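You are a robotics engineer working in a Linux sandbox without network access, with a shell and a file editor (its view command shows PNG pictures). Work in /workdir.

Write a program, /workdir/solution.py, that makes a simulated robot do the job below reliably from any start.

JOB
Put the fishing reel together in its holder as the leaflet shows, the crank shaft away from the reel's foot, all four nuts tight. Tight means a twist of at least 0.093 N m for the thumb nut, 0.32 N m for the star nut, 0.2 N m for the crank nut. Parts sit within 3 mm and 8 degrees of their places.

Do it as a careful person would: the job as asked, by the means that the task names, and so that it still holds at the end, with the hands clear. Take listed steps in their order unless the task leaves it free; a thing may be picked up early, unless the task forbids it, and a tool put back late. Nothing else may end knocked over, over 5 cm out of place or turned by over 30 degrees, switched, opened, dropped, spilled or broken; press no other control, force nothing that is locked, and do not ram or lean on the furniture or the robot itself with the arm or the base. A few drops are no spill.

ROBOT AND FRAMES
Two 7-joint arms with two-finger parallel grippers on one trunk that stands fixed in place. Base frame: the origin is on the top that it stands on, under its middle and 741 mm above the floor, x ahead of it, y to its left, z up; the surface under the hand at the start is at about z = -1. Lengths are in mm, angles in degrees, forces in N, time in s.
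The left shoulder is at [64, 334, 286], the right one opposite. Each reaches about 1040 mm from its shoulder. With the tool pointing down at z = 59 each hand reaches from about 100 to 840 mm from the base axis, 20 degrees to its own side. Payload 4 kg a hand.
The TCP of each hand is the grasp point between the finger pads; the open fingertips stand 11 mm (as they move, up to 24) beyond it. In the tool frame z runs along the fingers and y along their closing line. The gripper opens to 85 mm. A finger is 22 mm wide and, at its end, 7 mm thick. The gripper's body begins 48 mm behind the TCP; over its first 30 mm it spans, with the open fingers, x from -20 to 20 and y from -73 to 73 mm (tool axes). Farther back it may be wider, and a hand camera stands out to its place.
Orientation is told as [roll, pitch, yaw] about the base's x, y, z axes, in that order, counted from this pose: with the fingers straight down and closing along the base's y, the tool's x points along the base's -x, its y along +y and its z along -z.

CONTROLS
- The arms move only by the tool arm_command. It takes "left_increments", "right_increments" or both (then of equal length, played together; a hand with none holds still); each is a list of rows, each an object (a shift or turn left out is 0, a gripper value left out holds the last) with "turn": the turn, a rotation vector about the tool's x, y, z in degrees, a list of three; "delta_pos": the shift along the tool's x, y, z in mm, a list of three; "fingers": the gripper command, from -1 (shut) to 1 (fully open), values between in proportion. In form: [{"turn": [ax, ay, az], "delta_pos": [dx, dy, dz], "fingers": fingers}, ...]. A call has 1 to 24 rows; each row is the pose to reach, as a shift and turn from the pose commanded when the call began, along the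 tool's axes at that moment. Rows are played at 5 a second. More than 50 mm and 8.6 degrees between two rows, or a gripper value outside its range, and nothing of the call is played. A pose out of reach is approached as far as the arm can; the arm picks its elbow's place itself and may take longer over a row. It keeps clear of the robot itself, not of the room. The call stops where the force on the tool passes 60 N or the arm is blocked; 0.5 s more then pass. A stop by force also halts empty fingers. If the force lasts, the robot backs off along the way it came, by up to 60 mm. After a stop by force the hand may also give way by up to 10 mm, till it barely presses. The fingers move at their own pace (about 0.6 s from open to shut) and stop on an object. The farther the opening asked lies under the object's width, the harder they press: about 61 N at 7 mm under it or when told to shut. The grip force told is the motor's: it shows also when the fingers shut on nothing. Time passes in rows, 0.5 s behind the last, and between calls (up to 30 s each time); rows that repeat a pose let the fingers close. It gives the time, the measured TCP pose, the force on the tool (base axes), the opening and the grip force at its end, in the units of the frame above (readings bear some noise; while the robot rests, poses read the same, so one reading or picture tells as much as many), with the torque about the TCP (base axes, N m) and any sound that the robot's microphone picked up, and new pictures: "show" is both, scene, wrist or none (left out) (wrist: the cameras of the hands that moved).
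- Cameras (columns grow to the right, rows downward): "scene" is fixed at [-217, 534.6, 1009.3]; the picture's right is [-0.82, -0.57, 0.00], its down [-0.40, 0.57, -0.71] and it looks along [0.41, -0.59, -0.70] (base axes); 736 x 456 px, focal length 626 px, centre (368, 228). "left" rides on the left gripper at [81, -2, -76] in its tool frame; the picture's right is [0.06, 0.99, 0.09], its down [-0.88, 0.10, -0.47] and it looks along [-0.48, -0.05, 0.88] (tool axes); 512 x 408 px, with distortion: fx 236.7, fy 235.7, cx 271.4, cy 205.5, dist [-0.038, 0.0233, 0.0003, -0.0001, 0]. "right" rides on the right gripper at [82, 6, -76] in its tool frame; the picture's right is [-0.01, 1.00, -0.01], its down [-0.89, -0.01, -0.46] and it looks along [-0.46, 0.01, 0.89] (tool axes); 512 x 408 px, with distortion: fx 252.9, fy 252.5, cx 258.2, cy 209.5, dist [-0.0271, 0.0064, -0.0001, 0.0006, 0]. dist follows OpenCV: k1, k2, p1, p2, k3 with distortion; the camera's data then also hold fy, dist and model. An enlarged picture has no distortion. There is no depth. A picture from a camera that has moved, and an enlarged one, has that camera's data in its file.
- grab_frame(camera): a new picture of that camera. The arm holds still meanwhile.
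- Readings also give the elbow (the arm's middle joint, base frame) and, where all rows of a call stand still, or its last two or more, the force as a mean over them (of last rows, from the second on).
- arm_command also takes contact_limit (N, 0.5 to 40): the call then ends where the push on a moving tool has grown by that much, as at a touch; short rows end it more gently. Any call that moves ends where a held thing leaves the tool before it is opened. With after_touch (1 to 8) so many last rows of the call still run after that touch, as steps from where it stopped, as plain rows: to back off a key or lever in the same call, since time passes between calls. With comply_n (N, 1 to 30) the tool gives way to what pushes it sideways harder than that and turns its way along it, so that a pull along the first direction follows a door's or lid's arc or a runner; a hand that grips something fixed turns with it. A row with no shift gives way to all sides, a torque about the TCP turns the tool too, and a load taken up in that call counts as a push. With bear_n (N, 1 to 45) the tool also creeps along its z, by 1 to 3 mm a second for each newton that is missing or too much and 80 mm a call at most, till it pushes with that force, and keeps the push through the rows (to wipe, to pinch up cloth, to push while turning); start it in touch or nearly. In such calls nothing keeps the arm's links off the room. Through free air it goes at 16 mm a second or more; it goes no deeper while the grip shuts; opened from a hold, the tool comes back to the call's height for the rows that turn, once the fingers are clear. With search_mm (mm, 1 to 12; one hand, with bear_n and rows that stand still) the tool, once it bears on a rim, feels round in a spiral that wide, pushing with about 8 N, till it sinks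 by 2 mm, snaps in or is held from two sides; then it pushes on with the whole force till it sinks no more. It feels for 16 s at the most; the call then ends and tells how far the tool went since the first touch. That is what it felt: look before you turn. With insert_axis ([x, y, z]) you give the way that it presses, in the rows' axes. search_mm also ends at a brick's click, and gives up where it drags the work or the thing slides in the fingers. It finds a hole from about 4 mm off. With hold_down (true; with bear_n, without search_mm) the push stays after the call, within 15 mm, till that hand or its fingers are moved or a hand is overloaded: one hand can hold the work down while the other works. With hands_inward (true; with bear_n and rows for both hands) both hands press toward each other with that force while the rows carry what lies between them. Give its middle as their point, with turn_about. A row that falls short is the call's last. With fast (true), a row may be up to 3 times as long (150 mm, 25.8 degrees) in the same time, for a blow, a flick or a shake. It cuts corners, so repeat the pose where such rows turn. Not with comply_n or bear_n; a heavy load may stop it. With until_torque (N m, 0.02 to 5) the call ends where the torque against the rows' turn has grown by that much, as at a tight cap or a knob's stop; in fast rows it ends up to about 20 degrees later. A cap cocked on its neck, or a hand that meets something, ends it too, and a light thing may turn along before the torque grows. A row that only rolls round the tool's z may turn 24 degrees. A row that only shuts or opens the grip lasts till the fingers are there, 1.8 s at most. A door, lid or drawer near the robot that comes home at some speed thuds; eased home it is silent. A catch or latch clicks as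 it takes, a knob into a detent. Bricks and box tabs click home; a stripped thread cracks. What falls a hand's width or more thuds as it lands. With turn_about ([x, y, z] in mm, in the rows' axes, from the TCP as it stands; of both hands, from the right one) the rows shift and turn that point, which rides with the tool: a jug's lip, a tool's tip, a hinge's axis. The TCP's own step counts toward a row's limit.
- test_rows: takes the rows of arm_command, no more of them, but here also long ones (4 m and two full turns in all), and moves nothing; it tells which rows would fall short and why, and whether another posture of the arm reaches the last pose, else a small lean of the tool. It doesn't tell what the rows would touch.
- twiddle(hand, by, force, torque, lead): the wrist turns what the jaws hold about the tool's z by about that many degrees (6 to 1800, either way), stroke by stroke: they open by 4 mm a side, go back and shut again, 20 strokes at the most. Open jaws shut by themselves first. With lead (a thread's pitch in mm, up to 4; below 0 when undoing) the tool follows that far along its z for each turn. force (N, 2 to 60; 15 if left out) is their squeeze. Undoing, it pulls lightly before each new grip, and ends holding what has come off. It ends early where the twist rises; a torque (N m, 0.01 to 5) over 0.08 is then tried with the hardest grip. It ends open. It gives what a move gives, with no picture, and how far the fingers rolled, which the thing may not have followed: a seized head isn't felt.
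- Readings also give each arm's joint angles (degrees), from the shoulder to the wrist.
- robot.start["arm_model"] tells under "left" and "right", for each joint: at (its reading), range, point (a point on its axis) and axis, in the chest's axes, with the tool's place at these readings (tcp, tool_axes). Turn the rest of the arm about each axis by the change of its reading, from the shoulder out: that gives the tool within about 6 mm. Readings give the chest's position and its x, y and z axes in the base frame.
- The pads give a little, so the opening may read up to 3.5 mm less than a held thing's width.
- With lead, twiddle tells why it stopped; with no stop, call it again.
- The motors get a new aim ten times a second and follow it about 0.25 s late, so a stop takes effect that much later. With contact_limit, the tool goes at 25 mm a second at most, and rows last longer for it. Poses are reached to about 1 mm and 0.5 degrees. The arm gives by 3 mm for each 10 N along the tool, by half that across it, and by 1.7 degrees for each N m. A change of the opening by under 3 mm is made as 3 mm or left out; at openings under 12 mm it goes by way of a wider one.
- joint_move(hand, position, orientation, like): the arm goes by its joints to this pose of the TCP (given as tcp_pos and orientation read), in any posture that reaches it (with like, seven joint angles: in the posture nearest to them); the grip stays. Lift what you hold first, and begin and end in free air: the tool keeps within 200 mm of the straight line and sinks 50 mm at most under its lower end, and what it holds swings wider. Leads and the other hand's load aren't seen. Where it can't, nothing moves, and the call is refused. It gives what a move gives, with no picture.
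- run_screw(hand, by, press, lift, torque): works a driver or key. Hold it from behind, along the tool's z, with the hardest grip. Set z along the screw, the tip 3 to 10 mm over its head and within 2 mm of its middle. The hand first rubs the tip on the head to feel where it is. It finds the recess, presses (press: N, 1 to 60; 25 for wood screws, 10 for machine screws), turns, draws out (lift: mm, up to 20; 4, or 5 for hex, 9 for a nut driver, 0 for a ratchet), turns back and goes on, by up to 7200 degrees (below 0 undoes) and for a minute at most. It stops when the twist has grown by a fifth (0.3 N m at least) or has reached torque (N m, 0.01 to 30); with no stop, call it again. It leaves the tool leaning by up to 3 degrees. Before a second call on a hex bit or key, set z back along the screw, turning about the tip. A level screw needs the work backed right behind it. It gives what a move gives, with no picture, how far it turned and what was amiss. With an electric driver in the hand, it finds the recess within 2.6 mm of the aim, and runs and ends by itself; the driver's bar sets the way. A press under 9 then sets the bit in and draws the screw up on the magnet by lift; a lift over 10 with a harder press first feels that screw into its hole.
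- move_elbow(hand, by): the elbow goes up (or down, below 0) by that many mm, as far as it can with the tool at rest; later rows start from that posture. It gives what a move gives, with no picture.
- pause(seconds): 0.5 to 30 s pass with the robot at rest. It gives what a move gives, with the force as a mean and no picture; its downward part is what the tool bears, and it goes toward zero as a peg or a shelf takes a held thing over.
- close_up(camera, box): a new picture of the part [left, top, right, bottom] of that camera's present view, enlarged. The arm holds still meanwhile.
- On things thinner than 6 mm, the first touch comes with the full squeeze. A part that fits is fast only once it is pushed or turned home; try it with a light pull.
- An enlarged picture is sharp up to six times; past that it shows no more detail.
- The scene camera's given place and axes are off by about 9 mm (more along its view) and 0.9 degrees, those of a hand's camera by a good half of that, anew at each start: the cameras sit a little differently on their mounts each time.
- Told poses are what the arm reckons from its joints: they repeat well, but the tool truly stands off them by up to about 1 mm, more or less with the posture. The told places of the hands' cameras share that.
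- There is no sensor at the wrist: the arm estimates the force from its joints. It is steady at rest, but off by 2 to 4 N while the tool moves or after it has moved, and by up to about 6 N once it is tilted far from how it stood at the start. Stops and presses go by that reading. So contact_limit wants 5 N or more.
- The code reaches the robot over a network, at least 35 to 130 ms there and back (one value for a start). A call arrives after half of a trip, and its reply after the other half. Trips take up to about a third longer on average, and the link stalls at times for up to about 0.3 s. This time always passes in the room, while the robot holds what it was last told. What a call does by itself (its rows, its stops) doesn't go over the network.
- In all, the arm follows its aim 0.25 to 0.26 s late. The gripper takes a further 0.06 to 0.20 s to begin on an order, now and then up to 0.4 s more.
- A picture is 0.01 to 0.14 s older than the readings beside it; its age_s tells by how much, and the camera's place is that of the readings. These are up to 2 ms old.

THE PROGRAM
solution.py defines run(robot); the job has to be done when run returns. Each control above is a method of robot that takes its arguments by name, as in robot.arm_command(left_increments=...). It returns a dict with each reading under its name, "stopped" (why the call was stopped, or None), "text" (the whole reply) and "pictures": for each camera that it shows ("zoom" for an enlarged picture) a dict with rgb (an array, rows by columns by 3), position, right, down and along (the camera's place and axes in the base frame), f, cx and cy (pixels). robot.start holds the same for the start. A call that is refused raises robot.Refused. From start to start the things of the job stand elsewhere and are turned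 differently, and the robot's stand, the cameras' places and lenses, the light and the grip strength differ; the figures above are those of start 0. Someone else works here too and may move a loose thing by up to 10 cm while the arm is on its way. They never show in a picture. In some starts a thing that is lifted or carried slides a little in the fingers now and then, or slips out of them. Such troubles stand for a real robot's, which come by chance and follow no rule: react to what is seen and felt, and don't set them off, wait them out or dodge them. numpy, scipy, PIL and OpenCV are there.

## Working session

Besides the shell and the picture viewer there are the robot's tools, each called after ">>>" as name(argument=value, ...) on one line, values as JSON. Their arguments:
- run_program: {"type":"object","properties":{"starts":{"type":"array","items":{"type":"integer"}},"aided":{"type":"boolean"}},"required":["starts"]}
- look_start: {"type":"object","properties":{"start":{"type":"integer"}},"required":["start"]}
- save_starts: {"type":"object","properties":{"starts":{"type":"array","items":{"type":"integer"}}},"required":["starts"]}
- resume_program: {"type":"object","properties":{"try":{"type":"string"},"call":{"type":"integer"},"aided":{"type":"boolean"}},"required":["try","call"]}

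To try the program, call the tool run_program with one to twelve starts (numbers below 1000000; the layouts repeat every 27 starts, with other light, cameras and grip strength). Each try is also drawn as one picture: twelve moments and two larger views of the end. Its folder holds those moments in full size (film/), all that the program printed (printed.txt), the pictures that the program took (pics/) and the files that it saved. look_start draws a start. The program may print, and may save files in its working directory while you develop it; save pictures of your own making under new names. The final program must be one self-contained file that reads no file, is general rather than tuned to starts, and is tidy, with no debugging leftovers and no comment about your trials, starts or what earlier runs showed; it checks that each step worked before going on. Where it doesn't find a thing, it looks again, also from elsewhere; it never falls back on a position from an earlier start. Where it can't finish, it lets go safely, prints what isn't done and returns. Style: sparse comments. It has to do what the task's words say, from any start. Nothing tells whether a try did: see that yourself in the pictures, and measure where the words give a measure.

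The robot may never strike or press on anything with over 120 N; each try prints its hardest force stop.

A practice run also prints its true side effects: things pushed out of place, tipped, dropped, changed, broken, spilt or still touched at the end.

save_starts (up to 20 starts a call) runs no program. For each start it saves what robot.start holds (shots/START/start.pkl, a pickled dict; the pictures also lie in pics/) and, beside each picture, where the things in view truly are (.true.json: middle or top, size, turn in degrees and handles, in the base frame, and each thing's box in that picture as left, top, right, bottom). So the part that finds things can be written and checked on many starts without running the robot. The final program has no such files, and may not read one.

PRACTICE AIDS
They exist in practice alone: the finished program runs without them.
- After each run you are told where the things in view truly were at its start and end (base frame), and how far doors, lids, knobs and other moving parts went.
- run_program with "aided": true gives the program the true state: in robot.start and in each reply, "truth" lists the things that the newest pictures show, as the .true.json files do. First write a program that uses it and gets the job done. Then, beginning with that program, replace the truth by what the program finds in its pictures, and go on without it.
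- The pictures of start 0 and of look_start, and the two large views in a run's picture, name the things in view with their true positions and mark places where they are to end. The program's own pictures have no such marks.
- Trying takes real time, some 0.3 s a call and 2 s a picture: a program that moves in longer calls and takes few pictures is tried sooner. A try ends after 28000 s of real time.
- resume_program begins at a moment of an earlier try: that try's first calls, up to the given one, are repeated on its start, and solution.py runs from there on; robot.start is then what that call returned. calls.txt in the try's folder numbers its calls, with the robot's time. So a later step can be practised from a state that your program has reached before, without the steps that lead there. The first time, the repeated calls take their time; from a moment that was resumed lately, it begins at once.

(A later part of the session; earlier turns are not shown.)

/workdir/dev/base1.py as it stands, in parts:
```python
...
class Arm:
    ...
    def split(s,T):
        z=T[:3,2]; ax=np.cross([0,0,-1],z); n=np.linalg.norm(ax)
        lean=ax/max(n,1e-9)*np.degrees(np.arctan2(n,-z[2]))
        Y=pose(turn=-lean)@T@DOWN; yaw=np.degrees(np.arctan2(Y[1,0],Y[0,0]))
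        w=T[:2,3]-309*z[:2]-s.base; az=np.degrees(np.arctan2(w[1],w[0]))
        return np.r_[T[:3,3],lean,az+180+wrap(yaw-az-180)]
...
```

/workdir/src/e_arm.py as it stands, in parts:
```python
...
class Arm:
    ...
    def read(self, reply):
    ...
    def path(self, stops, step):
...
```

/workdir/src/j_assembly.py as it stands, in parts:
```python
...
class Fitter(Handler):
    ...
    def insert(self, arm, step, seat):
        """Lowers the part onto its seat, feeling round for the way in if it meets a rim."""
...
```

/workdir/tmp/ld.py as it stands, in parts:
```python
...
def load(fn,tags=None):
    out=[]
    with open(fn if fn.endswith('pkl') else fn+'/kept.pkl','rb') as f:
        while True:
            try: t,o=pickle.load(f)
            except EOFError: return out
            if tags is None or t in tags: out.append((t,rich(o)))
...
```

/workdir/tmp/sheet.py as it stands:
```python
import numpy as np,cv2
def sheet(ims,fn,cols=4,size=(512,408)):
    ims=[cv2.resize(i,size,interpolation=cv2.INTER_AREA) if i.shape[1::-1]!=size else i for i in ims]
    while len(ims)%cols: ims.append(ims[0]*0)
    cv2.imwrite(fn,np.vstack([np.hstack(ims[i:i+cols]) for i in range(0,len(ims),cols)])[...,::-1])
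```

```bash
cd /workdir; sed -n 1,150p src/h_grasps.py; sed -n 185,252p src/g_finding.py
```

```text
from g_finding import *  #DEV


# ---------------------------------------------------------------- choosing a grasp

LEANS = (0, 12, -12, 22, -22, 33, -33, 39, -39, 45, -45, 56, -56)
MARGINS = (MARGIN, MARGIN / 3, 0)
BLOCKED = 100


@lru_cache(maxsize=2048)
def pad_place(kind, hold, spin, tilt, upward, later, aside):
    """Where the fingertips' end goes, so that the pads hold as much of the part as they can (or, with aside,
    hold it near one of their edges) and stay off the bench, now and when the part is tipped by later.
    The axes are the part's, turned by spin."""
    ends = lattice(24, 0.8, b=Z) + hold.middle[2, 3] * Z
    across, sideways, along = ry(tilt)[:3, :3].T
    contacts = hold.contacts - ends[:, None]
    worth = np.sqrt(np.minimum(12.5 - abs(contacts @ across), 15 - abs(contacts @ along - 15)).clip(0)).sum(1)
    ends, worth = ends[worth > 6], worth[worth > 6]
    own = pose((*hold.axle, 0)) @ rz(spin)
    skin = apply(inv(own), kind.shape.skin)
    for vertical, wanted, weight in ((np.array(upward), 1.6, 1e3), (ry(later)[2, :3], 1.6, 0.17)):
        lowest = ends @ vertical - 11 * abs(across @ vertical) - (hold.width / 2 + 12) * abs(vertical[1])
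        worth *= (1 - weight * ((skin @ vertical).min() + wanted - lowest).clip(0)).clip(0)
    for x, side, z in product((-11, 0, 11), (-1, 1), (0, 12)):
        rim = ends + x * across + side * (hold.width / 2 + 3) * sideways + z * along
        worth *= kind.shape.distance(apply(own, rim)) > 1.8
    bias = np.exp(aside * ends @ np.cross(sideways, upward) / 10)
    return ends[np.argmax(worth * bias)] if worth.max() > 1 else None


class Grasp:
    """A way to hold a part: spun about its axis and tilted about the fingers' closing line. It serves
    to fit the part, turned like seat, or without a seat to put it down tipped by later; toll is the cost of that."""

    def __init__(self, arm, thing, hold, spin, toll, seat=None, tilt=0, later=0, aside=0):
        self.arm, self.thing, self.hold, self.spin, self.toll, self.seat = arm, thing, hold, spin, toll, seat
        self.tilt, self.later, self.aside = tilt, later, aside
        self.opening, self.cost = hold.width + 14, np.inf
        self.tool = self.placement()

    def placement(self):
        """The tool in the part's axes; None if the pads find no hold."""
        kind, hold = self.thing.kind, self.hold
        upward = (self.thing.T @ rz(self.spin))[2, :3]
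        if abs(self.tilt) < 10 and not self.aside and hold is kind.holds[0] and upward[2] > 0.999:
            end = hold.lowest(self.tilt) * Z
        else:
            end = pad_place(kind, hold, round(self.spin) % (kind.period or 1), round(self.tilt),
                            tuple(upward.round(2)), round(self.later), round(self.aside, 1))
        if end is None:
            return None
        return pose((*hold.axle, 0)) @ rz(self.spin) @ tool(end, 0, self.tilt) @ up(-tip(hold.width))

    def poses(self, T):
        """The tool at the part, just clear of it and well back from it."""
        at = T @ self.tool
        nearest = apply(inv(self.tool), self.thing.shape.skin)[:, 2].min()
        over = at @ up(max(nearest - tip(self.opening) - 7, -40))
        return [at, over, over @ up(-60)]

    def laid(self):
        """The part as it is put down, with its middle over the origin."""
        return self.thing.kind.resting(ry(self.later) @ rz(-self.spin))


class EndGrasp(Grasp):
    """Holds a lying part by its two ends, as when it has rolled against something."""

    def placement(self):
        thing, shift = self.thing, 4 * self.aside
        T = tool(thing.middle, bearing(thing.T[:, 2]) + self.later, self.tilt) @ pose((shift, 0, 0))
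        depth = (thing.kind.bottom(thing.T) + self.hold.lowest(self.tilt) - T[2, 3]) / T[2, 2]
        if np.hypot(max(abs(shift) - 11, 0), min(depth - 2, 0)) > thing.kind.radius - 3.5:
            return None
        return inv(thing.T) @ T @ up(depth - tip(self.hold.width))


class Planner(Finder):
    def __init__(self, robot, wanted):
        super().__init__(robot, wanted)
        self.failed, self.margin, self.able, self.moves = [], MARGIN, self.arms, 0

    def hits_bench(self, balls):
        return (balls[:, 2] - 1.2 * balls[:, 3]).min() < self.table - 1.5

    def awkwardness(self, arm, poses, width, bodies):
        """A cost for working at these poses, from the joints' ends and the nearness of other things."""
        strain = max(map(arm.strain, poses))
        if strain > 0.97:
            return np.inf
        balls = arm.balls(poses, width, margin=self.margin)
        if self.hits_bench(balls):
            return np.inf
        clear = gaps(balls, bodies + [Body(SHOULDER, pose(self.other(arm).shoulder))], 30)
        changes = [change(T, poses[0]) for a, T in self.failed if a is arm]
        repeats = sum(1.5 + 2.5 * (norm(x) < 25) for x in changes if norm(x[:3]) < 25)
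        cost = 8 * np.exp(-clear[clear < 30] / 5).sum() + 3 * max(2 - clear.min(), 0) + 2 * strain ** 4 + repeats
        behind_mast = arm.side * bearing(arm.wrist(poses[0])) < -100
        return cost + 20 * behind_mast + BLOCKED * (clear.min() < 0.3)

    def rate(self, grasp):
        if grasp.tool is None:
            return np.inf
        arm, thing, narrow = grasp.arm, grasp.thing, grasp.hold.width + 7
        poses, bodies = grasp.poses(thing.T), self.obstacles([thing])
        cost = self.awkwardness(arm, poses, grasp.opening, bodies)
        if 2 < cost < 3 * BLOCKED:
            cost, grasp.opening = min((cost, grasp.opening), (1 + self.awkwardness(arm, poses, narrow, bodies), narrow))
        if cost > 2 * BLOCKED or gaps(arm.balls(poses[:2], narrow), [thing])[0] < 0:
            return np.inf
        laying = up(self.table + 5) @ grasp.laid() @ grasp.tool
        if grasp.later and self.hits_bench(arm.balls([laying], grasp.hold.width + 20, margin=self.margin)):
            return np.inf
        hidden = not in_sight(arm.camera(poses[1])[:3, 3], thing.middle[None], bodies)[0]
        parked = arm.T[2, 3] > LOOKOUT + 20
        cost += (180 - slant(poses[0])) / 20 + abs(arm.coordinates(poses[0])[6]) / 300
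        return cost + grasp.toll + 2 * abs(grasp.aside) + 2 * hidden + 0.4 * parked

    def ranked(self, grasps, limit=BLOCKED):
        for grasp in grasps:
            grasp.cost = self.rate(grasp)
        return sorted((grasp for grasp in grasps if grasp.cost < limit), key=attrgetter("cost"))

    def eased(self, g):
        """The least awkward of many slight changes to a grasp."""
        spinning = 6 * (len(g.hold.spins) > 6)
        for spin, tilt, aside in np.random.default_rng(0).normal(size=(90, 3)) * [spinning, 2.5, 0.7]:
            varied = type(g)(g.arm, g.thing, g.hold, g.spin + spin, g.toll, None, g.tilt + tilt, g.later,
                             np.clip(g.aside + aside, -4, 4))
            g = (self.ranked([varied], g.cost) or [g])[0]
        return g

    def working_pose(self, step, yaw, height, tilt=0):
        hold = step.kind.holds[0]
        end = np.add((*step.at, height), (*hold.axle, hold.lowest(tilt)))
        return self.frame @ tool(end, yaw, tilt) @ up(-tip(hold.width))

    def mounting_cost(self, arm, step, yaw, tilt=0):
        """The cost of fitting the part with the camera facing along yaw, in the frame's axes."""
        poses = [self.working_pose(step, yaw, height, tilt) for height in (step.seat, self.reel_top + 15)]
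        doubtful = [thing for thing in self.loose if thing.score < FAIR and self.on_reel(thing)]
        cost = self.awkwardness(arm, poses, step.opening, self.obstacles(doubtful + self.reel * bool(step.twist)))
        top = apply(self.frame, [(*step.at, step.seat + step.kind.height)])
        eye = arm.camera(poses[0])[:3, 3]
        hidden = not in_sight(eye, top + 12 * unit(eye - top), self.bodies())[0]
        turn = arm.coordinates(poses[0])[6]
        return cost + 1.5 * hidden + (abs(turn - STROKE) / 30 if step.twist else abs(turn) / 300)

        self.measure_leaflet()

    def measure_leaflet(self):
        T = up(self.table - self.leaflet.T[2, 3]) @ self.leaflet.T
        self.leaflet.T = refine(self.overviews, [LEAFLET.shape], T, (10, 10, 0.1, 0.01, 0.01, 3), (12, 8, 5))

    def calibrate(self, arm):
        """Measures the frame and how the camera sits on the hand, from pictures all round and a touch."""
        centre, views = self.frame[:3, 3], []
        middle = arm.coordinates(tool(centre + 140 * Z, 0))
        turn = 1 if arm.coordinates(arm.aim)[6] > 0 else -1
        stations = (0, 80, 130), (0, 0, 130), (0, 0, 45), (0, 0, -45), (0, 0, -130), (55, 0, -80), (-55, 0, -80)
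        for out, rise, yaw in stations:
            c = np.r_[middle[0], min(middle[1], 640) + out, middle[2] + rise, 0, 0, 0, turn * yaw]
            c[2] += max(0, 230 - c[1])
            self.send(arm, arm.placed(c), OPEN)
            views.append(arm.look(centre + 30 * Z, 95))
            self.overview(arm)
            self.cruise = 0

        def placing(x):
            error = inv(pose(x[6:9], x[9:]))
            return [view.T @ error @ inv(view.told) @ nudge(self.frame, x) for view in views]

        def pixels(poses):
            return np.ravel([view.project(apply(T, 15 * Z)) for view, T in zip(views, poses)])

        spread = np.array([10, 10, 0.5, 0.1, 0.1, 3, 6, 6, 8, 0.6, 0.6, 0.6])
        seen = pixels(best_match([view], [DISH], [self.frame], 45, 3)[1] for view in views)
        x = least_squares(lambda x: np.r_[(pixels(placing(x)) - seen) / 3, x / spread], 0 * spread,
                          loss="soft_l1", x_scale=spread).x
        x, _ = fit([(view, DISH) for view in views], placing, spread, (8, 5, 3, 2), x)
        scores = [sum(agreement(view, FRAME.shape, T @ rz(yaw), np.zeros((1, 3)), 3, 400)[0]
                      for view, T in zip(views[::2], placing(x)[::2])) for yaw in range(0, 360, 3)]
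        self.frame = self.frame @ rz(3 * np.argmax(scores))
        x, quality = fit([(view, FRAME.shape) for view in views], placing, spread, (4, 2, 1, 1), x)
        log('  calibrated', arm.name, x, quality)  #LOG
        if quality < 0.45:
            raise Trouble("the reel frame could not be measured")
        arm.correction, self.frame = pose(x[6:9], x[9:]), nudge(self.frame, x)
        self.touch_rod(arm)
        self.cruise = LOOKOUT - 25
        for view in views + self.overviews:
            view.T = view.told @ view.arm.correction
        level = pose(self.frame[:3, 3]) @ rz(bearing(self.frame[:, 0]))
        _, T = best_match(views[::2], [HOLDER.shape], [level @ rz(a) for a in range(-44, 45, 2)], 3, 3)
        self.holder.T = refine(views, [HOLDER.shape], T, (3, 3, 0.01, 0.01, 0.01, 2), (4, 2))
        self.table = self.frame[2, 3] - BOARD

    def touch_rod(self, arm):
        """Pictures leave open how high the cameras sit; a fingertip laid on a rod's end settles that."""
        yaw = bearing(-arm.aim[:, 0])
        rods = [tool(apply(self.frame, (*at, FRAME.height)), yaw) @ pose((0, 3, -tip(0))) for at in (ROD_A, ROD_B)]
        T = min(rods, key=arm.strain)
        if arm.strain(up(30) @ T) > 0.97 or arm.strain(T) > 0.97:
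            return
        self.travel(arm, up(30) @ T, 0)
        if arm.feel(up(-14) @ T, 2) and arm.rise(4) and arm.feel(up(-8) @ arm.aim, 0.7):
            error = arm.T[2, 3] - T[2, 3]
            log('  touch', arm.name, error, arm.width, arm.force)  #LOG
            self.frame = up(error) @ self.frame
            for each in self.arms:
                each.correction = inv(each.mount) @ up(-error) @ each.mount @ each.correction
        arm.rise(30)

    def lookouts(self, cells, height=LOOKOUT):
        """Poses high over the bench, each with the cells that its camera would show well."""
        obstacles = self.obstacles()
```

```bash
cd /workdir; grep -n "#LOG" src/i_handling.py; cat dev/devlog.py | head -120; grep -h "grip" runs/055_start239/log.txt | head -20
```

```text
13:        log('  hover', seen.score, change(thing.T, seen.T)); snap('hover' + thing.kind.name, view, [(seen.shape, seen.T)])  #LOG
39:        log('  gap', gap)  #LOG
49:        log('  over', likeness(view, kind.shape, T), change(thing.T, T), 'z', T[2, 3] - self.table, truly(kind, T)); snap('over' + kind.name, view, [(kind.shape, T)])  #LOG
63:            log('  missed', arm.width); snap('missed' + kind.name, self.look(arm, thing.middle, kind.extent + 15), [(kind.shape, T)])  #LOG
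85:            before = arm.load.T  #LOG
88:            log('  gripped', arm.width, arm.load.score, change(before @ pinched, arm.load.T @ pinched), 'bias', change(arm.load.T @ pinched, arm.load_seen.T @ pinched), 'at', (arm.load.T @ pinched)[:3, 3]); snap('grip' + kind.name, view, [(kind.shape, view.tool @ arm.load.T)])  #LOG
96:        log('  in hand', arm.width, seen.score, change(last.T @ pinched, seen.T @ pinched), truly(kind, view.tool @ arm.load.T))  #LOG
97:        if seen.score < 0.7 * usual or norm(change(last.T @ pinched, seen.T @ pinched)) > 1.5: log('  SLID', kind.name, seen.score, usual, change(last.T @ pinched, seen.T @ pinched)); snap('slid' + kind.name, view, [(kind.shape, view.tool @ seen.T)])  #LOG
122:        log('  set down', six(inv(place) @ arm.T @ arm.load.T), place[:3, 3], grasp.later)  #LOG
135:        log(' plan', arm.name, thing.kind.name, thing.middle, 'slant', slant(thing.T), 'spin', grasp.spin, 'tilt', grasp.tilt, 'later', grasp.later, 'open', grasp.opening, 'cost', grasp.cost, 'relay' if grasp.seat is None else '')  #LOG
143:            log('  TROUBLE', trouble)  #LOG
182:            log('  TROUBLE in recovery', trouble)  #LOG
import pickle, time, os
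np.set_printoptions(precision=2, suppress=True, linewidth=200)
_LOG = open('log.txt', 'w'); _STATE = {'t': 0, 'n': 0}
def log(*a): print('[%d %.0f]' % (_STATE['n'], _STATE['t']), *[round(float(v), 2) if isinstance(v, float) else v for v in a], file=_LOG, flush=True)
def six(T): return np.r_[T[:3, 3], turn_of(T)]
def note_reply(arm, reply):
    _STATE['t'] = reply['t']
    extra = [l for l in reply['text'].split('\n') if not l.startswith(('t:', 'left_', 'right_', 'chest', 'left joints', 'right joints'))]
    _STATE[arm.name] = arm
    if extra or reply['stopped']: log('    >', ' | '.join(extra).replace('the force on the tool changed by as much as was asked; the commanded pose now lies on the row\'s line, as far along as the tool got', 'TOUCH')[:300])
class Counted:
    def __init__(s, r): s.r = r; s.start = r.start; s.Refused = r.Refused; watch(r.start, True)
    def __getattr__(s, k):
        def f(**a):
            r = getattr(s.r, k)(**a); _STATE['n'] += 1
            if r.get('truth'): watch(r)
            if _STATE['t'] > CAP: raise Capped()
            return r
        return f
def snap(tag, view, items):
    k = 1.5
    im = cv2.resize((255 * (view.rgb / 255.) ** .8).astype('u1'), None, fx=k, fy=k, interpolation=cv2.INTER_CUBIC)
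    for (shape, T), col in zip(items, [(255, 0, 0), (0, 255, 0), (255, 0, 255), (0, 255, 255)] * 9):
        for u, v in visible_edges(view, shape, T, 7)[1]:
            cv2.circle(im, (int(((u + .5) * k - .5) * 16), int(((v + .5) * k - .5) * 16)), 16, col, -1, cv2.LINE_AA, 4)
    os.makedirs('snaps', exist_ok=True)
    cv2.imwrite('snaps/%04d_%s.jpg' % (_STATE['n'], tag.replace(' ', '_')), im[::-1, ::-1, ::-1])

def plain(o):
    if isinstance(o, View): return dict(_='view', rgb=o.rgb, f=o.f, centre=o.centre, told=o.told, T=o.T, cast=o.grey, tool=getattr(o, 'tool', None), screens=plain(o.screens))
    if isinstance(o, Thing): return dict(_='thing', name=o.kind.name, T=o.T)
    if isinstance(o, Body): return dict(_='body', T=o.T, shape={k: v for k, v in vars(o.shape).items() if k in ('tubes', 'blocks', 'corners')})
    if isinstance(o, dict): return {k: plain(v) for k, v in o.items()}
    if isinstance(o, (list, tuple)): return [plain(v) for v in o]
    return o
KEEP = False
def keep(tag, o):
    if KEEP: pickle.dump((tag, plain(o)), open('kept.pkl', 'ab'))

def checkpoint(b, todo):
    pickle.dump(plain(dict(frame=b.frame, table=b.table, holder=b.holder, leaflet=b.leaflet, reel=b.reel, loose=b.loose, scores=[t.score for t in b.loose], cartons=b.cartons, left=len(todo),
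        arms=[dict(correction=a.correction, grey=a.grey, mount=a.mount, shoulder=a.shoulder, T=a.T, lens={k: a.lens[k] for k in ('f', 'cx', 'cy')}) for a in b.arms])), open('state_%d.pkl' % _STATE['n'], 'wb'))

_SEEN = []
_NAMES = {'pillar': 'spacer pillar', 'spool': 'line spool', 'crank': 'double crank', 'block': 'spool block'}
def watch(r, quiet=False):
    truth = r.get('truth') or []
    _STATE['truth'] = truth = truth['things'] if isinstance(truth, dict) else truth
    hands = [a.T[:3, 3] for a in (_STATE.get('left'), _STATE.get('right')) if a is not None and getattr(a, 'load', None)]
    for t in truth:
        if 'centre' not in t: continue
        c = np.array(t['centre'])
        if not any(n == t['name'] and norm(c - p) < 4 for n, p in _SEEN) and not any(norm(c - h) < 45 for h in hands):
            if not quiet: log('      TRUE', t['name'], c, 'yaw', t.get('yaw'), 'tilt', t.get('tilt'), 'was', [p.tolist() for n, p in _SEEN if n == t['name'] and norm(c - p) < 110][-2:])
            _SEEN.append((t['name'], c))
def truly(kind, T):
    m = apply(T, kind.middle + (np.array([0, 5, 0]) if kind is FRAME else 0))
    c = [t for t in _STATE.get('truth', []) if t['name'] == _NAMES.get(kind.name, kind.name)]
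    if not c: return ''
    t = min(c, key=lambda t: norm(t['centre'] - m))
    return '| true %s yaw %.0f tilt %s' % ((t['centre'] - m).round(1), wrap(t['yaw'] - bearing(T[:, 0]), kind.period or 1e-3), t['tilt'])

def finish():
    import resource
    log('END', time.process_time(), 'rss', resource.getrusage(resource.RUSAGE_SELF).ru_maxrss // 1024)

CAP = 5000
class Capped(BaseException): pass
_run = run
def run(robot):
    try: _run(robot)
    except Capped: print('CAPPED'); finish()
[322 395]   gripped 12.0 0.54 [-0.19  0.46 -0.06  0.31 -0.03  0.  ] bias [ 0.62  0.02 -0.69 -0.01 -0.3  -0.  ] at [-0.21  0.06 14.7 ]
[358 442]   gripped 12.0 0.62 [-0.04  0.18 -0.04  0.41  0.16 -0.02] bias [ 0.42  0.01 -0.48  0.   -0.2  -0.  ] at [-0.05  0.04 14.11]
[404 508]   gripped 11.5 0.67 [-0.33  0.39 -0.1   0.02  0.13  0.32] bias [ 0.95  0.   -1.28 -0.    0.26 -0.04] at [ 5.38  0.25 23.09]
[431 555]   gripped 12.0 0.61 [ 0.12 -0.16 -0.03  0.11  0.18  0.  ] bias [ 0.42 -0.01 -0.48  0.03 -0.11 -0.  ] at [-0.1   0.17 14.28]
[477 615]   gripped 5.9 0.68 [ 0.02  0.09 -0.01  0.2  -0.02 -0.01] bias [ 0.02  0.   -0.04  0.   -0.01 -0.  ] at [ 0.3  -0.03 16.25]
[523 677]   gripped 7.6 0.63 [-0.27 -0.13 -0.09 -0.06  0.31  0.23] bias [ 0.24  0.03 -0.39  0.06 -0.24  0.03] at [ 0.3   0.   10.45]
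[559 723]   gripped 12.3 0.63 [-0.18  0.38 -0.12  0.1   0.07  0.02] bias [ 0.37  0.   -0.49 -0.01  0.05 -0.  ] at [ 5.76  0.28 20.11]
[582 756]   gripped 12.3 0.71 [-0.12  0.41 -0.04  0.2   0.06 -0.11] bias [ 0.14  0.   -0.18  0.    0.03  0.  ] at [-0.29  0.23 20.17]
[630 821]   gripped 32.5 0.48 [-0.3   0.42 -0.08 -0.33  0.05 -0.19] bias [ 0.21  0.01 -0.24 -0.05  0.14 -0.02] at [-0.43 -0.   19.51]
[673 878]   gripped 14.8 0.53 [0.28 0.11 0.01 0.17 0.17 0.04] bias [-0.01 -0.    0.01  0.01  0.03  0.  ] at [-0.25  0.06 17.34]
[709 934]   gripped 19.6 0.62 [0.13 0.27 0.07 0.2  0.26 0.32] bias [-0.04 -0.    0.09  0.02 -0.02  0.02] at [ 8.96 -0.06 21.39]
[747 1009]   gripped 19.9 0.64 [-0.17  0.07  0.06  0.38  0.36  0.47] bias [-0.06  0.01  0.11  0.05  0.   -0.  ] at [ 0.21  0.04 20.63]
[787 1076]   gripped 17.1 0.35 [-0.28  0.15  0.02  0.03  0.04 -0.  ] bias [-0.2  -0.01  0.23  0.06 -0.02  0.  ] at [-0.36  0.03 19.04]
[897 1269]   gripped 17.9 0.69 [-0.5   0.17 -0.1  -0.2  -0.26 -0.01] bias [ 0.38 -0.01 -0.44  0.02  0.26  0.  ] at [-0.41  0.28 19.14]
[1014 1462]   gripped 41.7 0.55 [ 0.05  0.17 -0.07  0.2  -0.4  -0.61] bias [ 0.3   0.   -0.3   0.01  0.09  0.03] at [-17.88   0.34  22.37]
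[1038 1496]   gripped 41.7 0.61 [ 0.14  0.39 -0.04 -0.11 -0.02  0.14] bias [ 0.11 -0.   -0.13 -0.    0.07 -0.01] at [-0.25  0.23 18.67]
[1145 1678]   gripped 17.9 0.58 [-0.04 -0.36  0.02  0.51 -0.04 -0.1 ] bias [-0.3  -0.02  0.34  0.05 -0.21 -0.02] at [ 0.08  0.16 21.11]
[1195 1751]   gripped 19.9 0.5 [-0.15  0.12 -0.02 -0.24 -0.61  0.07] bias [-0.01  0.   -0.02 -0.06 -0.29 -0.  ] at [-0.05  0.42 19.37]
```

```bash
cd /workdir/runs/056_start252; cat pics/1300_zoom.json 2>/dev/null || ls pics | sort -n | sed -n 700,705p; python3 - <<'EOF'
import json,glob,re,numpy as np
T={int(l.split()[0]):float(l.split()[1]) for l in open('calls.txt')}
fs=sorted(glob.glob('pics/*.json'),key=lambda f:int(re.findall(r'(\d+)_',f)[0]))
print(open(fs[50]).read())
for f in fs:
    n=int(re.findall(r'(\d+)_',f)[0])
    if 1050<n<1420 :
        j=json.load(open(f)); print(n,T.get(n),np.round(j['position'],1),np.round(j['along'],2),round(j['f']))
EOF
```

```text
1517_zoom.png
1522_zoom.json
1522_zoom.png
1531_zoom.json
1531_zoom.png
1533_zoom.json
{"position": [163.3, -16.6, 443.5], "right": [-0.3877, 0.9189, -0.0736], "down": [0.8531, 0.388, 0.3488], "along": [0.3491, 0.0724, -0.9343], "f": 621.1, "cx": 611.3, "cy": 521.7, "age_s": 0.042}
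1096 1540.7 [273.7  21.8 252.5] [ 0.48 -0.12 -0.87] 550
1097 1542.7 [273.7  21.8 252.5] [ 0.48 -0.12 -0.87] 1521
1106 1567.4 [593.   17.3 178.9] [-0.45  0.2  -0.87] 1474
1108 1570.7 [593.4  16.6 118.9] [-0.45  0.2  -0.87] 1519
1113 1577.3 [594.   16.8 103.5] [-0.45  0.2  -0.87] 1428
1115 1579.2 [593.7  17.1 125.5] [-0.45  0.2  -0.87] 1426
1122 1586.2 [279.7 -45.4 255.5] [ 0.46 -0.18 -0.87] 1426
1123 1587.2 [279.7 -45.4 255.6] [ 0.46 -0.18 -0.87] 532
1125 1589.1 [279.6 -44.5 222.2] [ 0.46 -0.18 -0.87] 1426
1126 1590.0 [279.7 -44.5 222.3] [ 0.46 -0.18 -0.87] 447
1129 1592.9 [281.2 -45.2 206.7] [ 0.47 -0.19 -0.87] 1426
1199 1721.1 [ 377.8 -155.4  252.3] [-0.2   0.46 -0.86] 591
1200 1722.4 [ 377.8 -155.4  252.3] [-0.2   0.46 -0.86] 1521
1205 1734.5 [528.7  46.  174. ] [-0.41 -0.27 -0.87] 949
1207 1739.3 [528.6  46.5 113. ] [-0.41 -0.27 -0.87] 947
1212 1747.8 [528.2  47.4 100.7] [-0.41 -0.27 -0.87] 805
1214 1750.7 [527.8  47.  122.6] [-0.41 -0.27 -0.87] 806
1222 1759.9 [247.7 -26.7 254.8] [ 0.49 -0.06 -0.87] 806
1223 1760.9 [247.7 -26.7 254.9] [ 0.49 -0.06 -0.87] 581
1225 1762.9 [248.1 -24.9 248.2] [ 0.49 -0.07 -0.87] 806
1226 1763.9 [248.2 -24.9 248.3] [ 0.49 -0.07 -0.87] 567
1231 1768.7 [249.1 -28.8 218. ] [ 0.49 -0.05 -0.87] 806
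1304 1877.8 [ 373.9 -108.2  248.1] [-0.32  0.39 -0.87] 504
1305 1878.8 [ 373.9 -108.2  248.1] [-0.32  0.39 -0.87] 969
1308 1883.2 [ 376.9 -166.7  303.5] [-0.29  0.4  -0.87] 773
1313 1888.6 [165.3   7.6 304.8] [ 0.48 -0.12 -0.87] 838
1319 1902.9 [ 268.1 -409.2  304. ] [ 0.03  0.5  -0.87] 1025
1337 1929.2 [ 205.  -236.2  195.5] [ 0.28  0.22 -0.93] 576
1339 1933.1 [ 204.9 -236.8  135.4] [ 0.28  0.22 -0.93] 485
1360 1955.4 [ 336.2 -292.6  444.1] [-0.45  0.2  -0.87] 237
1361 1957.6 [ 336.2 -292.6  444.1] [-0.45  0.2  -0.87] 592
1362 1958.7 [ 336.2 -292.6  444.1] [-0.45  0.2  -0.87] 593
1363 1959.8 [ 336.2 -292.6  444.1] [-0.45  0.2  -0.87] 607
1364 1959.9 [ 336.2 -292.6  444.1] [-0.45  0.2  -0.87] 637
1365 1961.0 [ 336.2 -292.6  444. ] [-0.46  0.2  -0.87] 1398
1371 1977.8 [ 307.3 -201.4  304.2] [-0.5   0.04 -0.86] 747
1376 1982.8 [109.4 -34.6 304.2] [-0.03 -0.5  -0.87] 856
1381 1991.8 [318.   -3.  303.8] [-0.48 -0.14 -0.87] 822
1398 2017.8 [ 204.7 -236.1  194.6] [ 0.28  0.22 -0.93] 576
1400 2020.6 [ 204.5 -236.1  135.1] [ 0.28  0.22 -0.94] 485
1414 2043.2 [ 356.3 -172.2  444.7] [-0.13  0.34 -0.93] 246
1415 2044.2 [ 356.3 -172.2  444.7] [-0.13  0.34 -0.93] 627
1416 2045.4 [ 356.3 -172.2  444.7] [-0.13  0.34 -0.93] 641
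1417 2045.4 [ 356.3 -172.2  444.7] [-0.13  0.34 -0.93] 625
1418 2046.5 [ 356.3 -172.2  444.7] [-0.13  0.34 -0.93] 626
1419 2048.6 [ 356.3 -172.1  444.7] [-0.13  0.34 -0.93] 1342
```

```bash
cd /workdir/runs/056_start252; sed -n 1335,1362p calls.txt; python3 - <<'EOF'
import json,glob,re,numpy as np,sys,cv2
sys.path.insert(0,'/workdir/tmp')
from sheet import sheet
T={int(l.split()[0]):float(l.split()[1]) for l in open('calls.txt')}
fs=sorted(glob.glob('pics/*.json'),key=lambda f:int(re.findall(r'(\d+)_',f)[0]))
low=[]
for f in fs:
    n=int(re.findall(r'(\d+)_',f)[0]); j=json.load(open(f))
    if j['position'][2]<140: print(n,T.get(n),np.round(j['position'],1),np.round(j['along'],2),round(j['f'])); low.append(n)
ims=[cv2.imread('pics/%d_zoom.png'%n)[...,::-1] for n in low if n>1330][:12]
sheet(ims,'/workdir/tmp/s.png',4,(400,320))
EOF
```

```text
1335 1926.7 s arm_command
1336 1928.2 s arm_command
1337 1929.2 s arm_command
1338 1930.5 s arm_command
1339 1933.1 s arm_command
1340 1934.5 s arm_command
1341 1935.9 s joint_move
1342 1937.4 s joint_move
1343 1940.7 s joint_move
1344 1942.2 s arm_command
1345 1943.3 s arm_command
1346 1943.4 s close_up
1347 1943.5 s close_up
1348 1943.5 s close_up
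1349 1943.6 s close_up
1350 1943.6 s close_up
1351 1944.0 s close_up
1352 1945.7 s arm_command
1353 1948.2 s joint_move
1354 1949.6 s joint_move
1355 1950.6 s arm_command
1356 1951.7 s arm_command
1357 1951.8 s close_up
1358 1953.2 s arm_command
1359 1954.4 s arm_command
1360 1955.4 s arm_command
1361 1957.6 s joint_move
1362 1958.7 s arm_command
267 311.2 [564.2 202.6 118. ] [-0.28  0.22 -0.93] 883
269 314.8 [564.2 202.5 139.8] [-0.28  0.22 -0.93] 883
305 355.9 [556.3  19.5 118.8] [-0.28  0.22 -0.94] 899
307 357.6 [556.4  18.8 139.8] [-0.28  0.23 -0.93] 883
341 404.6 [ 517.5 -125.8  118.2] [-0.28  0.22 -0.93] 883
436 529.7 [456.7 304.9 134.3] [-0.33  0.15 -0.93] 397
483 584.1 [242.  274.  117.4] [-0.11 -0.48 -0.87] 1517
488 590.6 [242.3 273.1 101.2] [-0.11 -0.48 -0.87] 1511
491 600.4 [242.4 273.3 123.7] [-0.11 -0.48 -0.87] 1511
554 697.0 [269.2 251.4 117.4] [-0.16 -0.47 -0.87] 1519
559 703.6 [269.  250.3 101.7] [-0.16 -0.46 -0.87] 1513
561 706.4 [269.3 251.1 123.7] [-0.16 -0.46 -0.87] 1513
605 783.7 [ 170.6 -151.5   96.7] [-0.35 -0.41 -0.84] 1199
673 891.4 [ 179.6 -172.4   96.9] [-0.49 -0.22 -0.84] 1199
740 992.8 [ 145.6 -133.4   97.4] [-0.41 -0.35 -0.84] 1199
746 993.1 [ 144.  -136.2   81. ] [-0.41 -0.36 -0.84] 970
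748 993.6 [ 143.6 -135.4  102.5] [-0.41 -0.36 -0.84] 970
754 998.9 [ 258.5 -203.8  105.2] [ 0.54 -0.07 -0.84] 970
766 1010.1 [ 396.2 -276.3  111.7] [-0.1   0.35 -0.93] 1196
858 1131.4 [ 441.2 -157.8  112.9] [-0.4  -0.28 -0.87] 1287
863 1139.7 [ 441.  -157.5   99.6] [-0.4  -0.29 -0.87] 1065
865 1141.8 [ 441.2 -157.8  121.2] [-0.4  -0.29 -0.87] 1064
908 1194.7 [ 221.6 -184.5  123.9] [-0.04  0.36 -0.93] 1355
913 1201.8 [ 221.9 -184.   103.9] [-0.04  0.36 -0.93] 1068
915 1204.1 [ 221.2 -184.4  126.2] [-0.04  0.36 -0.93] 1068
957 1270.2 [ 467.9 -346.7  130.6] [-0.47 -0.17 -0.87] 539
962 1282.3 [ 466.9 -346.5  118.5] [-0.46 -0.18 -0.87] 478
997 1363.9 [298.6 160.9 118.2] [-0.21 -0.45 -0.87] 1519
1002 1372.7 [298.3 161.4 103. ] [-0.2  -0.45 -0.87] 1428
1004 1375.2 [298.1 161.3 125.4] [-0.2  -0.45 -0.87] 1426
1108 1570.7 [593.4  16.6 118.9] [-0.45  0.2  -0.87] 1519
1113 1577.3 [594.   16.8 103.5] [-0.45  0.2  -0.87] 1428
1115 1579.2 [593.7  17.1 125.5] [-0.45  0.2  -0.87] 1426
1207 1739.3 [528.6  46.5 113. ] [-0.41 -0.27 -0.87] 947
1212 1747.8 [528.2  47.4 100.7] [-0.41 -0.27 -0.87] 805
1214 1750.7 [527.8  47.  122.6] [-0.41 -0.27 -0.87] 806
1339 1933.1 [ 204.9 -236.8  135.4] [ 0.28  0.22 -0.93] 485
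1400 2020.6 [ 204.5 -236.1  135.1] [ 0.28  0.22 -0.94] 485
1446 2100.0 [ 307.5 -105.3  135.2] [-0.28 -0.22 -0.94] 485
1510 2191.8 [ 256.4 -280.   135.5] [-0.05  0.35 -0.93] 517
1515 2199.5 [ 256.8 -281.6  104.1] [-0.06  0.36 -0.93] 404
1517 2202.4 [ 257.  -281.   125.2] [-0.06  0.36 -0.93] 404
1522 2206.1 [ 143.  -166.7  128.8] [ 0.05  0.36 -0.93] 404
1533 2215.0 [ 103.1 -109.2  135.1] [ 0.33  0.14 -0.93] 486
1577 2278.7 [241.5 -14.8 135.7] [-0.33 -0.14 -0.93] 489
1625 2359.0 [ 105.8 -113.4  135.5] [ 0.33  0.14 -0.93] 485
1670 2444.1 [242.8 -16.7 135.9] [-0.33 -0.13 -0.93] 485
1714 2519.2 [ 109.6 -119.2  135.8] [ 0.32  0.15 -0.93] 485
1759 2575.3 [ 170.4 -168.3  134.2] [-0.05  0.35 -0.93] 502
1764 2583.3 [ 169.8 -169.7  104.2] [-0.06  0.36 -0.93] 391
1766 2588.1 [ 170.  -169.5  125.4] [-0.06  0.36 -0.93] 391
1771 2597.2 [  76.5 -108.   129.9] [ 0.35 -0.05 -0.94] 391
1784 2604.6 [ 199.5 -221.5  135.5] [-0.04  0.35 -0.93] 485
1827 2649.8 [ 198.  -222.9  135.1] [-0.05  0.35 -0.93] 485
1923 2765.1 [ 129.7 -205.5  121.6] [ 0.35  0.04 -0.93] 448
1928 2772.9 [ 131.7 -206.3  100.9] [ 0.34  0.05 -0.94] 365
1930 2775.0 [ 131.4 -206.   122.3] [ 0.34  0.05 -0.94] 363
1935 2780.9 [ 240.2 -299.9  123.5] [ 0.06  0.37 -0.93] 363
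2024 2912.7 [147.4 -37.6  79.8] [ 0.05 -0.96 -0.27] 578
2026 2915.5 [147.1 -78.6  36.8] [ 0.05 -0.96 -0.27] 503
2031 2921.6 [151.8 -90.5  23.9] [ 0.01 -0.96 -0.27] 419
2033 2925.7 [151.8 -90.6  45.9] [ 0.01 -0.96 -0.27] 419
2053 2953.4 [ 531.2 -244.   135.7] [-0.5  -0.05 -0.87] 499
2105 3028.6 [ 534.4 -242.1  135.2] [-0.35  0.06 -0.93] 485
2156 3104.8 [ 488.8 -454.1   80.4] [-0.02  0.96 -0.26] 578
2158 3106.1 [ 490.2 -414.3   38. ] [-0.02  0.96 -0.26] 503
2163 3113.7 [ 490.8 -398.7   23. ] [-0.01  0.96 -0.27] 416
2165 3119.0 [ 490.8 -399.2   44.9] [-0.01  0.96 -0.27] 416
2198 3156.9 [ 367.  -252.5  135.4] [ 0.35 -0.05 -0.93] 485
2249 3225.3 [ 531.7 -260.3  135.4] [-0.5  -0.05 -0.87] 499
2293 3304.9 [ 532.1 -262.6  135.7] [-0.49 -0.05 -0.87] 500
2354 3392.6 [ 501.7 -233.4  136.7] [ 0.04 -0.39 -0.92] 393
2365 3407.2 [ 318.1 -292.6   43.4] [ 0.92 -0.05 -0.38] 395
2378 3432.4 [ 459.1 -326.1  135.9] [ 0.06  0.35 -0.93] 485
2445 3522.2 [ 421.5 -193.2  137.1] [ 0.39  0.05 -0.92] 395
2452 3533.9 [ 317.4 -291.3   42.7] [ 0.92 -0.06 -0.39] 395
2480 3567.3 [ 453.5 -164.2  135.5] [ 0.05 -0.49 -0.87] 499
2535 3651.9 [ 449.3 -160.2  135.5] [-0.06 -0.35 -0.93] 485
2584 3733.1 [ 459.2 -324.   135.9] [-0.04  0.5  -0.87] 500
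2639 3817.1 [ 462.1 -328.5  135.4] [ 0.06  0.35 -0.93] 485
2691 3897.0 [ 457.2 -165.5  135.9] [ 0.05 -0.49 -0.87] 499
2735 3962.7 [ 420.9 -164.9  135.7] [ 0.07 -0.49 -0.87] 499
2778 4008.4 [ 433.5 -323.6  135.3] [-0.07  0.5  -0.86] 499
2819 4068.9 [ 504.6 -175.9  135.9] [-0.46 -0.19 -0.87] 532
2824 4076.5 [ 504.8 -176.4  104.3] [-0.47 -0.19 -0.86] 414
2826 4078.7 [ 505.1 -176.3  126.5] [-0.47 -0.19 -0.86] 414
2869 4167.2 [ 575.1 -341.9  122. ] [-0.34  0.36 -0.87] 497
2874 4174.4 [ 574.5 -339.8  101.7] [-0.34  0.35 -0.88] 415
2876 4177.1 [ 574.8 -340.2  123.8] [-0.34  0.35 -0.88] 415
2879 4181.0 [ 532.8 -293.9  125.8] [-0.29  0.4  -0.87] 415
2923 4235.5 [ 504.4 -415.5   96.9] [-0.51  0.78 -0.36] 554
2925 4236.6 [ 486.5 -384.3   50.8] [-0.51  0.78 -0.37] 476
2930 4248.1 [ 481.2 -373.1   36.1] [-0.51  0.77 -0.37] 398
2932 4252.4 [ 481.4 -373.1   58. ] [-0.51  0.77 -0.37] 398
2964 4307.2 [ 534.5 -231.4  135.3] [-0.36  0.05 -0.93] 489
3020 4388.6 [ 494.7 -445.8   79.7] [-0.04  0.96 -0.26] 578
3022 4391.8 [ 494.9 -405.2   37.7] [-0.05  0.96 -0.27] 503
3027 4402.7 [ 492.6 -392.    23.5] [-0.02  0.96 -0.27] 416
3029 4405.5 [ 492.5 -392.    45.2] [-0.02  0.96 -0.27] 416
3063 4461.7 [ 367.2 -252.1  135.5] [ 0.35 -0.05 -0.93] 485
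3116 4529.8 [486.7 -36.4  79.7] [ 0.08 -0.96 -0.27] 547
3118 4532.0 [487.2 -76.6  37.8] [ 0.08 -0.96 -0.27] 472
3123 4537.7 [485.5 -90.7  23.4] [ 0.11 -0.95 -0.28] 392
3125 4545.4 [485.3 -90.   45.2] [ 0.11 -0.95 -0.28] 392
3160 4604.1 [ 533.3 -232.5  135.7] [-0.35  0.06 -0.94] 485
3216 4692.6 [487.4 -30.1  80.5] [ 0.08 -0.96 -0.26] 547
3218 4696.5 [488.4 -70.5  37.9] [ 0.08 -0.96 -0.27] 476
3223 4705.0 [486.8 -84.6  22.5] [ 0.1  -0.96 -0.27] 392
3225 4708.9 [486.6 -84.7  44.8] [ 0.1  -0.96 -0.27] 392
3245 4727.1 [ 530.3 -236.6  135.7] [-0.49 -0.06 -0.87] 499
3296 4810.7 [ 368.  -249.   135.7] [ 0.35 -0.05 -0.93] 486
3349 4868.9 [ 532.3 -273.9  136.2] [-0.5  -0.04 -0.87] 505
3389 4948.2 [ 571.4 -215.1  135.3] [-0.46 -0.2  -0.87] 561
3394 4957.5 [ 572.3 -215.4  104.4] [-0.47 -0.19 -0.86] 447
3396 4958.8 [ 572.2 -215.3  126.8] [-0.46 -0.19 -0.86] 447
3453 5040.0 [ 400.9 -450.9   80. ] [ 0.09  0.96 -0.26] 553
3455 5051.4 [ 407.2 -411.3   36.9] [ 0.09  0.96 -0.26] 472
3461 5058.3 [ 411.1 -396.6   22.4] [ 0.08  0.96 -0.27] 392
3463 5062.9 [ 411.4 -397.    44.6] [ 0.08  0.96 -0.27] 392
3482 5083.0 [ 569.9 -215.6  135.2] [-0.47 -0.18 -0.87] 561
3487 5090.9 [ 569.5 -215.6  103.6] [-0.47 -0.18 -0.87] 443
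3489 5092.1 [ 569.8 -215.1  125.9] [-0.47 -0.18 -0.87] 443
3494 5102.0 [ 525.5 -431.5  129.2] [-0.3   0.4  -0.86] 443
3503 5123.2 [ 494.8 -398.5  135.7] [-0.18  0.47 -0.87] 499
3547 5176.9 [ 451.3 -245.1  136.3] [ 0.18 -0.46 -0.87] 505
3591 5250.3 [ 497.6 -398.   135.2] [-0.18  0.47 -0.87] 499
3635 5302.3 [ 447.4 -247.   135.6] [ 0.18 -0.46 -0.87] 499
3679 5387.7 [ 492.7 -399.9  135.5] [-0.17  0.47 -0.86] 499
3739 5491.4 [ 639.8 -227.9  115. ] [-0.84 -0.29 -0.46] 578
3741 5492.6 [ 610.4 -236.3   64.9] [-0.83 -0.29 -0.47] 509
3746 5501.3 [ 599.9 -241.    49.8] [-0.83 -0.28 -0.48] 427
3748 5502.3 [ 600.  -241.1   70.2] [-0.84 -0.28 -0.47] 427
3767 5538.2 [ 569.7 -223.9  135.3] [-0.46 -0.18 -0.87] 561
3772 5544.6 [ 571.3 -224.4  103.9] [-0.47 -0.17 -0.86] 443
3774 5546.0 [ 570.9 -224.5  126.1] [-0.47 -0.17 -0.86] 447
3779 5555.9 [ 524.1 -432.2  128.6] [-0.3   0.41 -0.86] 447
3790 5582.8 [ 450.5 -245.9  135.6] [ 0.18 -0.46 -0.87] 499
3832 5651.1 [ 559.5 -363.1  135.5] [-0.5  -0.05 -0.87] 498
3837 5655.7 [ 559.7 -364.   104.3] [-0.5  -0.05 -0.87] 392
3839 5661.1 [ 559.5 -363.9  126.6] [-0.5  -0.05 -0.87] 392
3844 5665.4 [ 463.3 -340.4  130.1] [-0.29  0.4  -0.87] 392
3855 5685.6 [ 558.5 -189.8  134.9] [-0.46 -0.18 -0.87] 569
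3860 5693.7 [ 558.9 -190.9  104.6] [-0.46 -0.17 -0.87] 448
3862 5696.7 [ 558.8 -190.8  127.2] [-0.46 -0.17 -0.87] 448
3867 5701.5 [ 431.6 -434.2  130.2] [ 0.21  0.44 -0.87] 448
3878 5712.2 [ 551.2 -364.2  134.9] [-0.5  -0.05 -0.86] 477
3883 5719.9 [ 551.  -364.2  104.3] [-0.5  -0.05 -0.86] 374
3885 5721.0 [ 551.8 -364.5  126.3] [-0.51 -0.05 -0.86] 374
3890 5731.4 [ 376.8 -290.9  130.1] [ 0.19  0.45 -0.87] 374
3901 5751.3 [ 519.1 -280.1  136.5] [-0.45  0.2  -0.87] 499
3942 5802.6 [ 543.2 -240.6  135.5] [-0.48  0.13 -0.87] 499
3999 5879.3 [ 548.  -239.4  135.1] [-0.31  0.18 -0.93] 485
4056 5967.9 [ 395.5 -184.7  136.2] [ 0.48 -0.12 -0.87] 499
4109 6067.0 [ 390.9 -184.1  135.3] [ 0.31 -0.17 -0.93] 485
4163 None [ 393.7 -197.7  135.4] [ 0.45 -0.21 -0.87] 499
4206 None [ 530.5 -280.2  135.5] [-0.45  0.21 -0.87] 499
```

View /workdir/tmp/s.png

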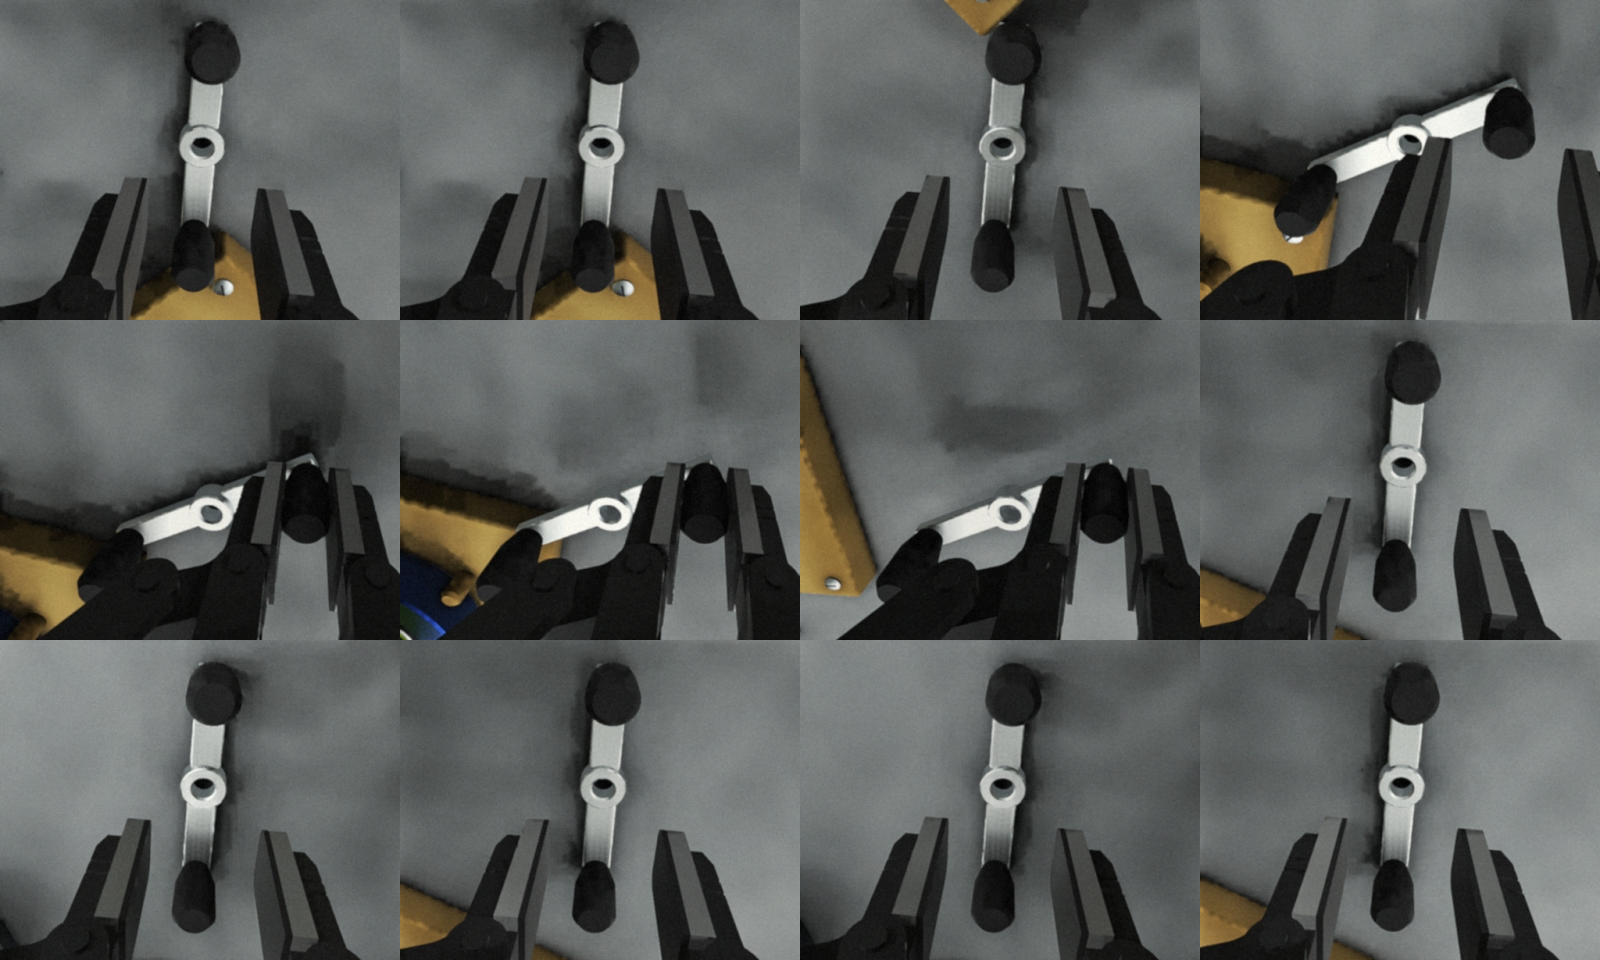

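>>> save_starts(starts=[252])

```text
shots/252: start.pkl, pics/000_scene.true.json, pics/000_right.true.json, pics/000_left.true.json
```

```bash
cd /workdir; grep -h "touch left\|touch right" runs/05[145]_*/log.txt runs/04[4]_*/log.txt | awk '{print $4,$5}' | tr '\n' ';'; grep -n "BOARD" src/*.py | head -4; cat dev/resume.py; cat dev/x20.py
```

```text
left 1.14;right -0.62;left -4.76;right -0.28;left -0.08;right 0.0;left -4.9;right 0.36;left -2.34;right -0.14;left 0.12;right -0.49;left -1.58;right -0.17;left -4.4;right -0.11;left 2.65;right 0.36;right 3.06;left -5.21;right -0.22;left -2.04;right -0.21;left -5.47;right 0.02;right 1.31;right -5.72;left 2.97;right 0.66;left 0.16;right -0.14;left 2.86;left -1.43;right 0.7;left 4.43;right -0.58;right 2.1;left -5.12;right 0.18;left -0.99;right -0.31;left -1.19;right -0.35;left -3.45;right 0.02;right 2.27;left 0.58;right 0.1;left -4.91;right 0.24;left -0.1;right 0.08;left -4.49;right -0.25;left -0.11;right -0.12;left 1.96;right 0.35;left -1.43;right -0.11;left 3.63;left 1.79;right 0.1;left -5.32;right -0.35;left -1.58;right 0.75;left -1.54;right 0.38;left -3.17;right 0.12;left 2.8;right -0.33;src/c_parts.py:8:BOARD = 16
src/c_parts.py:75:    s = Shape().box(-80, 80, -80, 80, -BOARD, 0)
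src/g_finding.py:151:            spot = wide.on_level(middles[i], self.table + BOARD + 12) - 12 * Z
src/g_finding.py:176:        self.frame = pose(T[:3, 3] * FLAT + (self.table + BOARD) * Z) @ rz(bearing(T[:, 0]))

def revive(robot, fn):
    s = pickle.load(open(fn, 'rb'))
    kinds = {k.name: k for k in globals().values() if isinstance(k, Kind)}
    def rich(o):
        if isinstance(o, list): return [rich(v) for v in o]
        if isinstance(o, dict) and o.get('_') == 'thing': return Thing(kinds[o['name']], o['T'])
        if isinstance(o, dict) and o.get('_') == 'body':
            sh = Shape(); vars(sh).update(o['shape']); return Body(sh, o['T'])
        return o
    todo = STEPS[len(STEPS) - s['left']:]
    robot.start.setdefault('chest position', np.array([0, 0, s['arms'][0]['shoulder'][2]]))
    robot.start['arm_model'] = {n: {'point': [d['shoulder'] - robot.start['chest position']]} for n, d in zip(('left', 'right'), s['arms'])}
    b = Fitter(robot, [BLOCK] + [t.kind for t in todo])
    for a, d in zip(b.arms, s['arms']): a.correction, a.grey, a.mount = d['correction'], d['grey'], d['mount']
    for k in 'frame table holder leaflet reel loose cartons'.split(): setattr(b, k, rich(s[k]))
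    for t, q in zip(b.loose, s['scores']): t.score = q
    b.cruise = 80
    return b, todo

def run(robot):
    robot = Counted(robot)
    b, todo = revive(robot, '/workdir/runs/051_start222/state_1736.pkl')
    b.loose = [t for t in b.loose if t.kind is not THUMB_NUT]
    for t in b.loose: t.certain = True
    global CAP
    CAP = robot.start['t'] + 800
    try:
        b.find(THUMB_NUT, np.array([200, -90, 50.]))
        b.assemble(todo[:1])
    except (Trouble, Capped) as e:
        print('ended', repr(e))
    finish()
```

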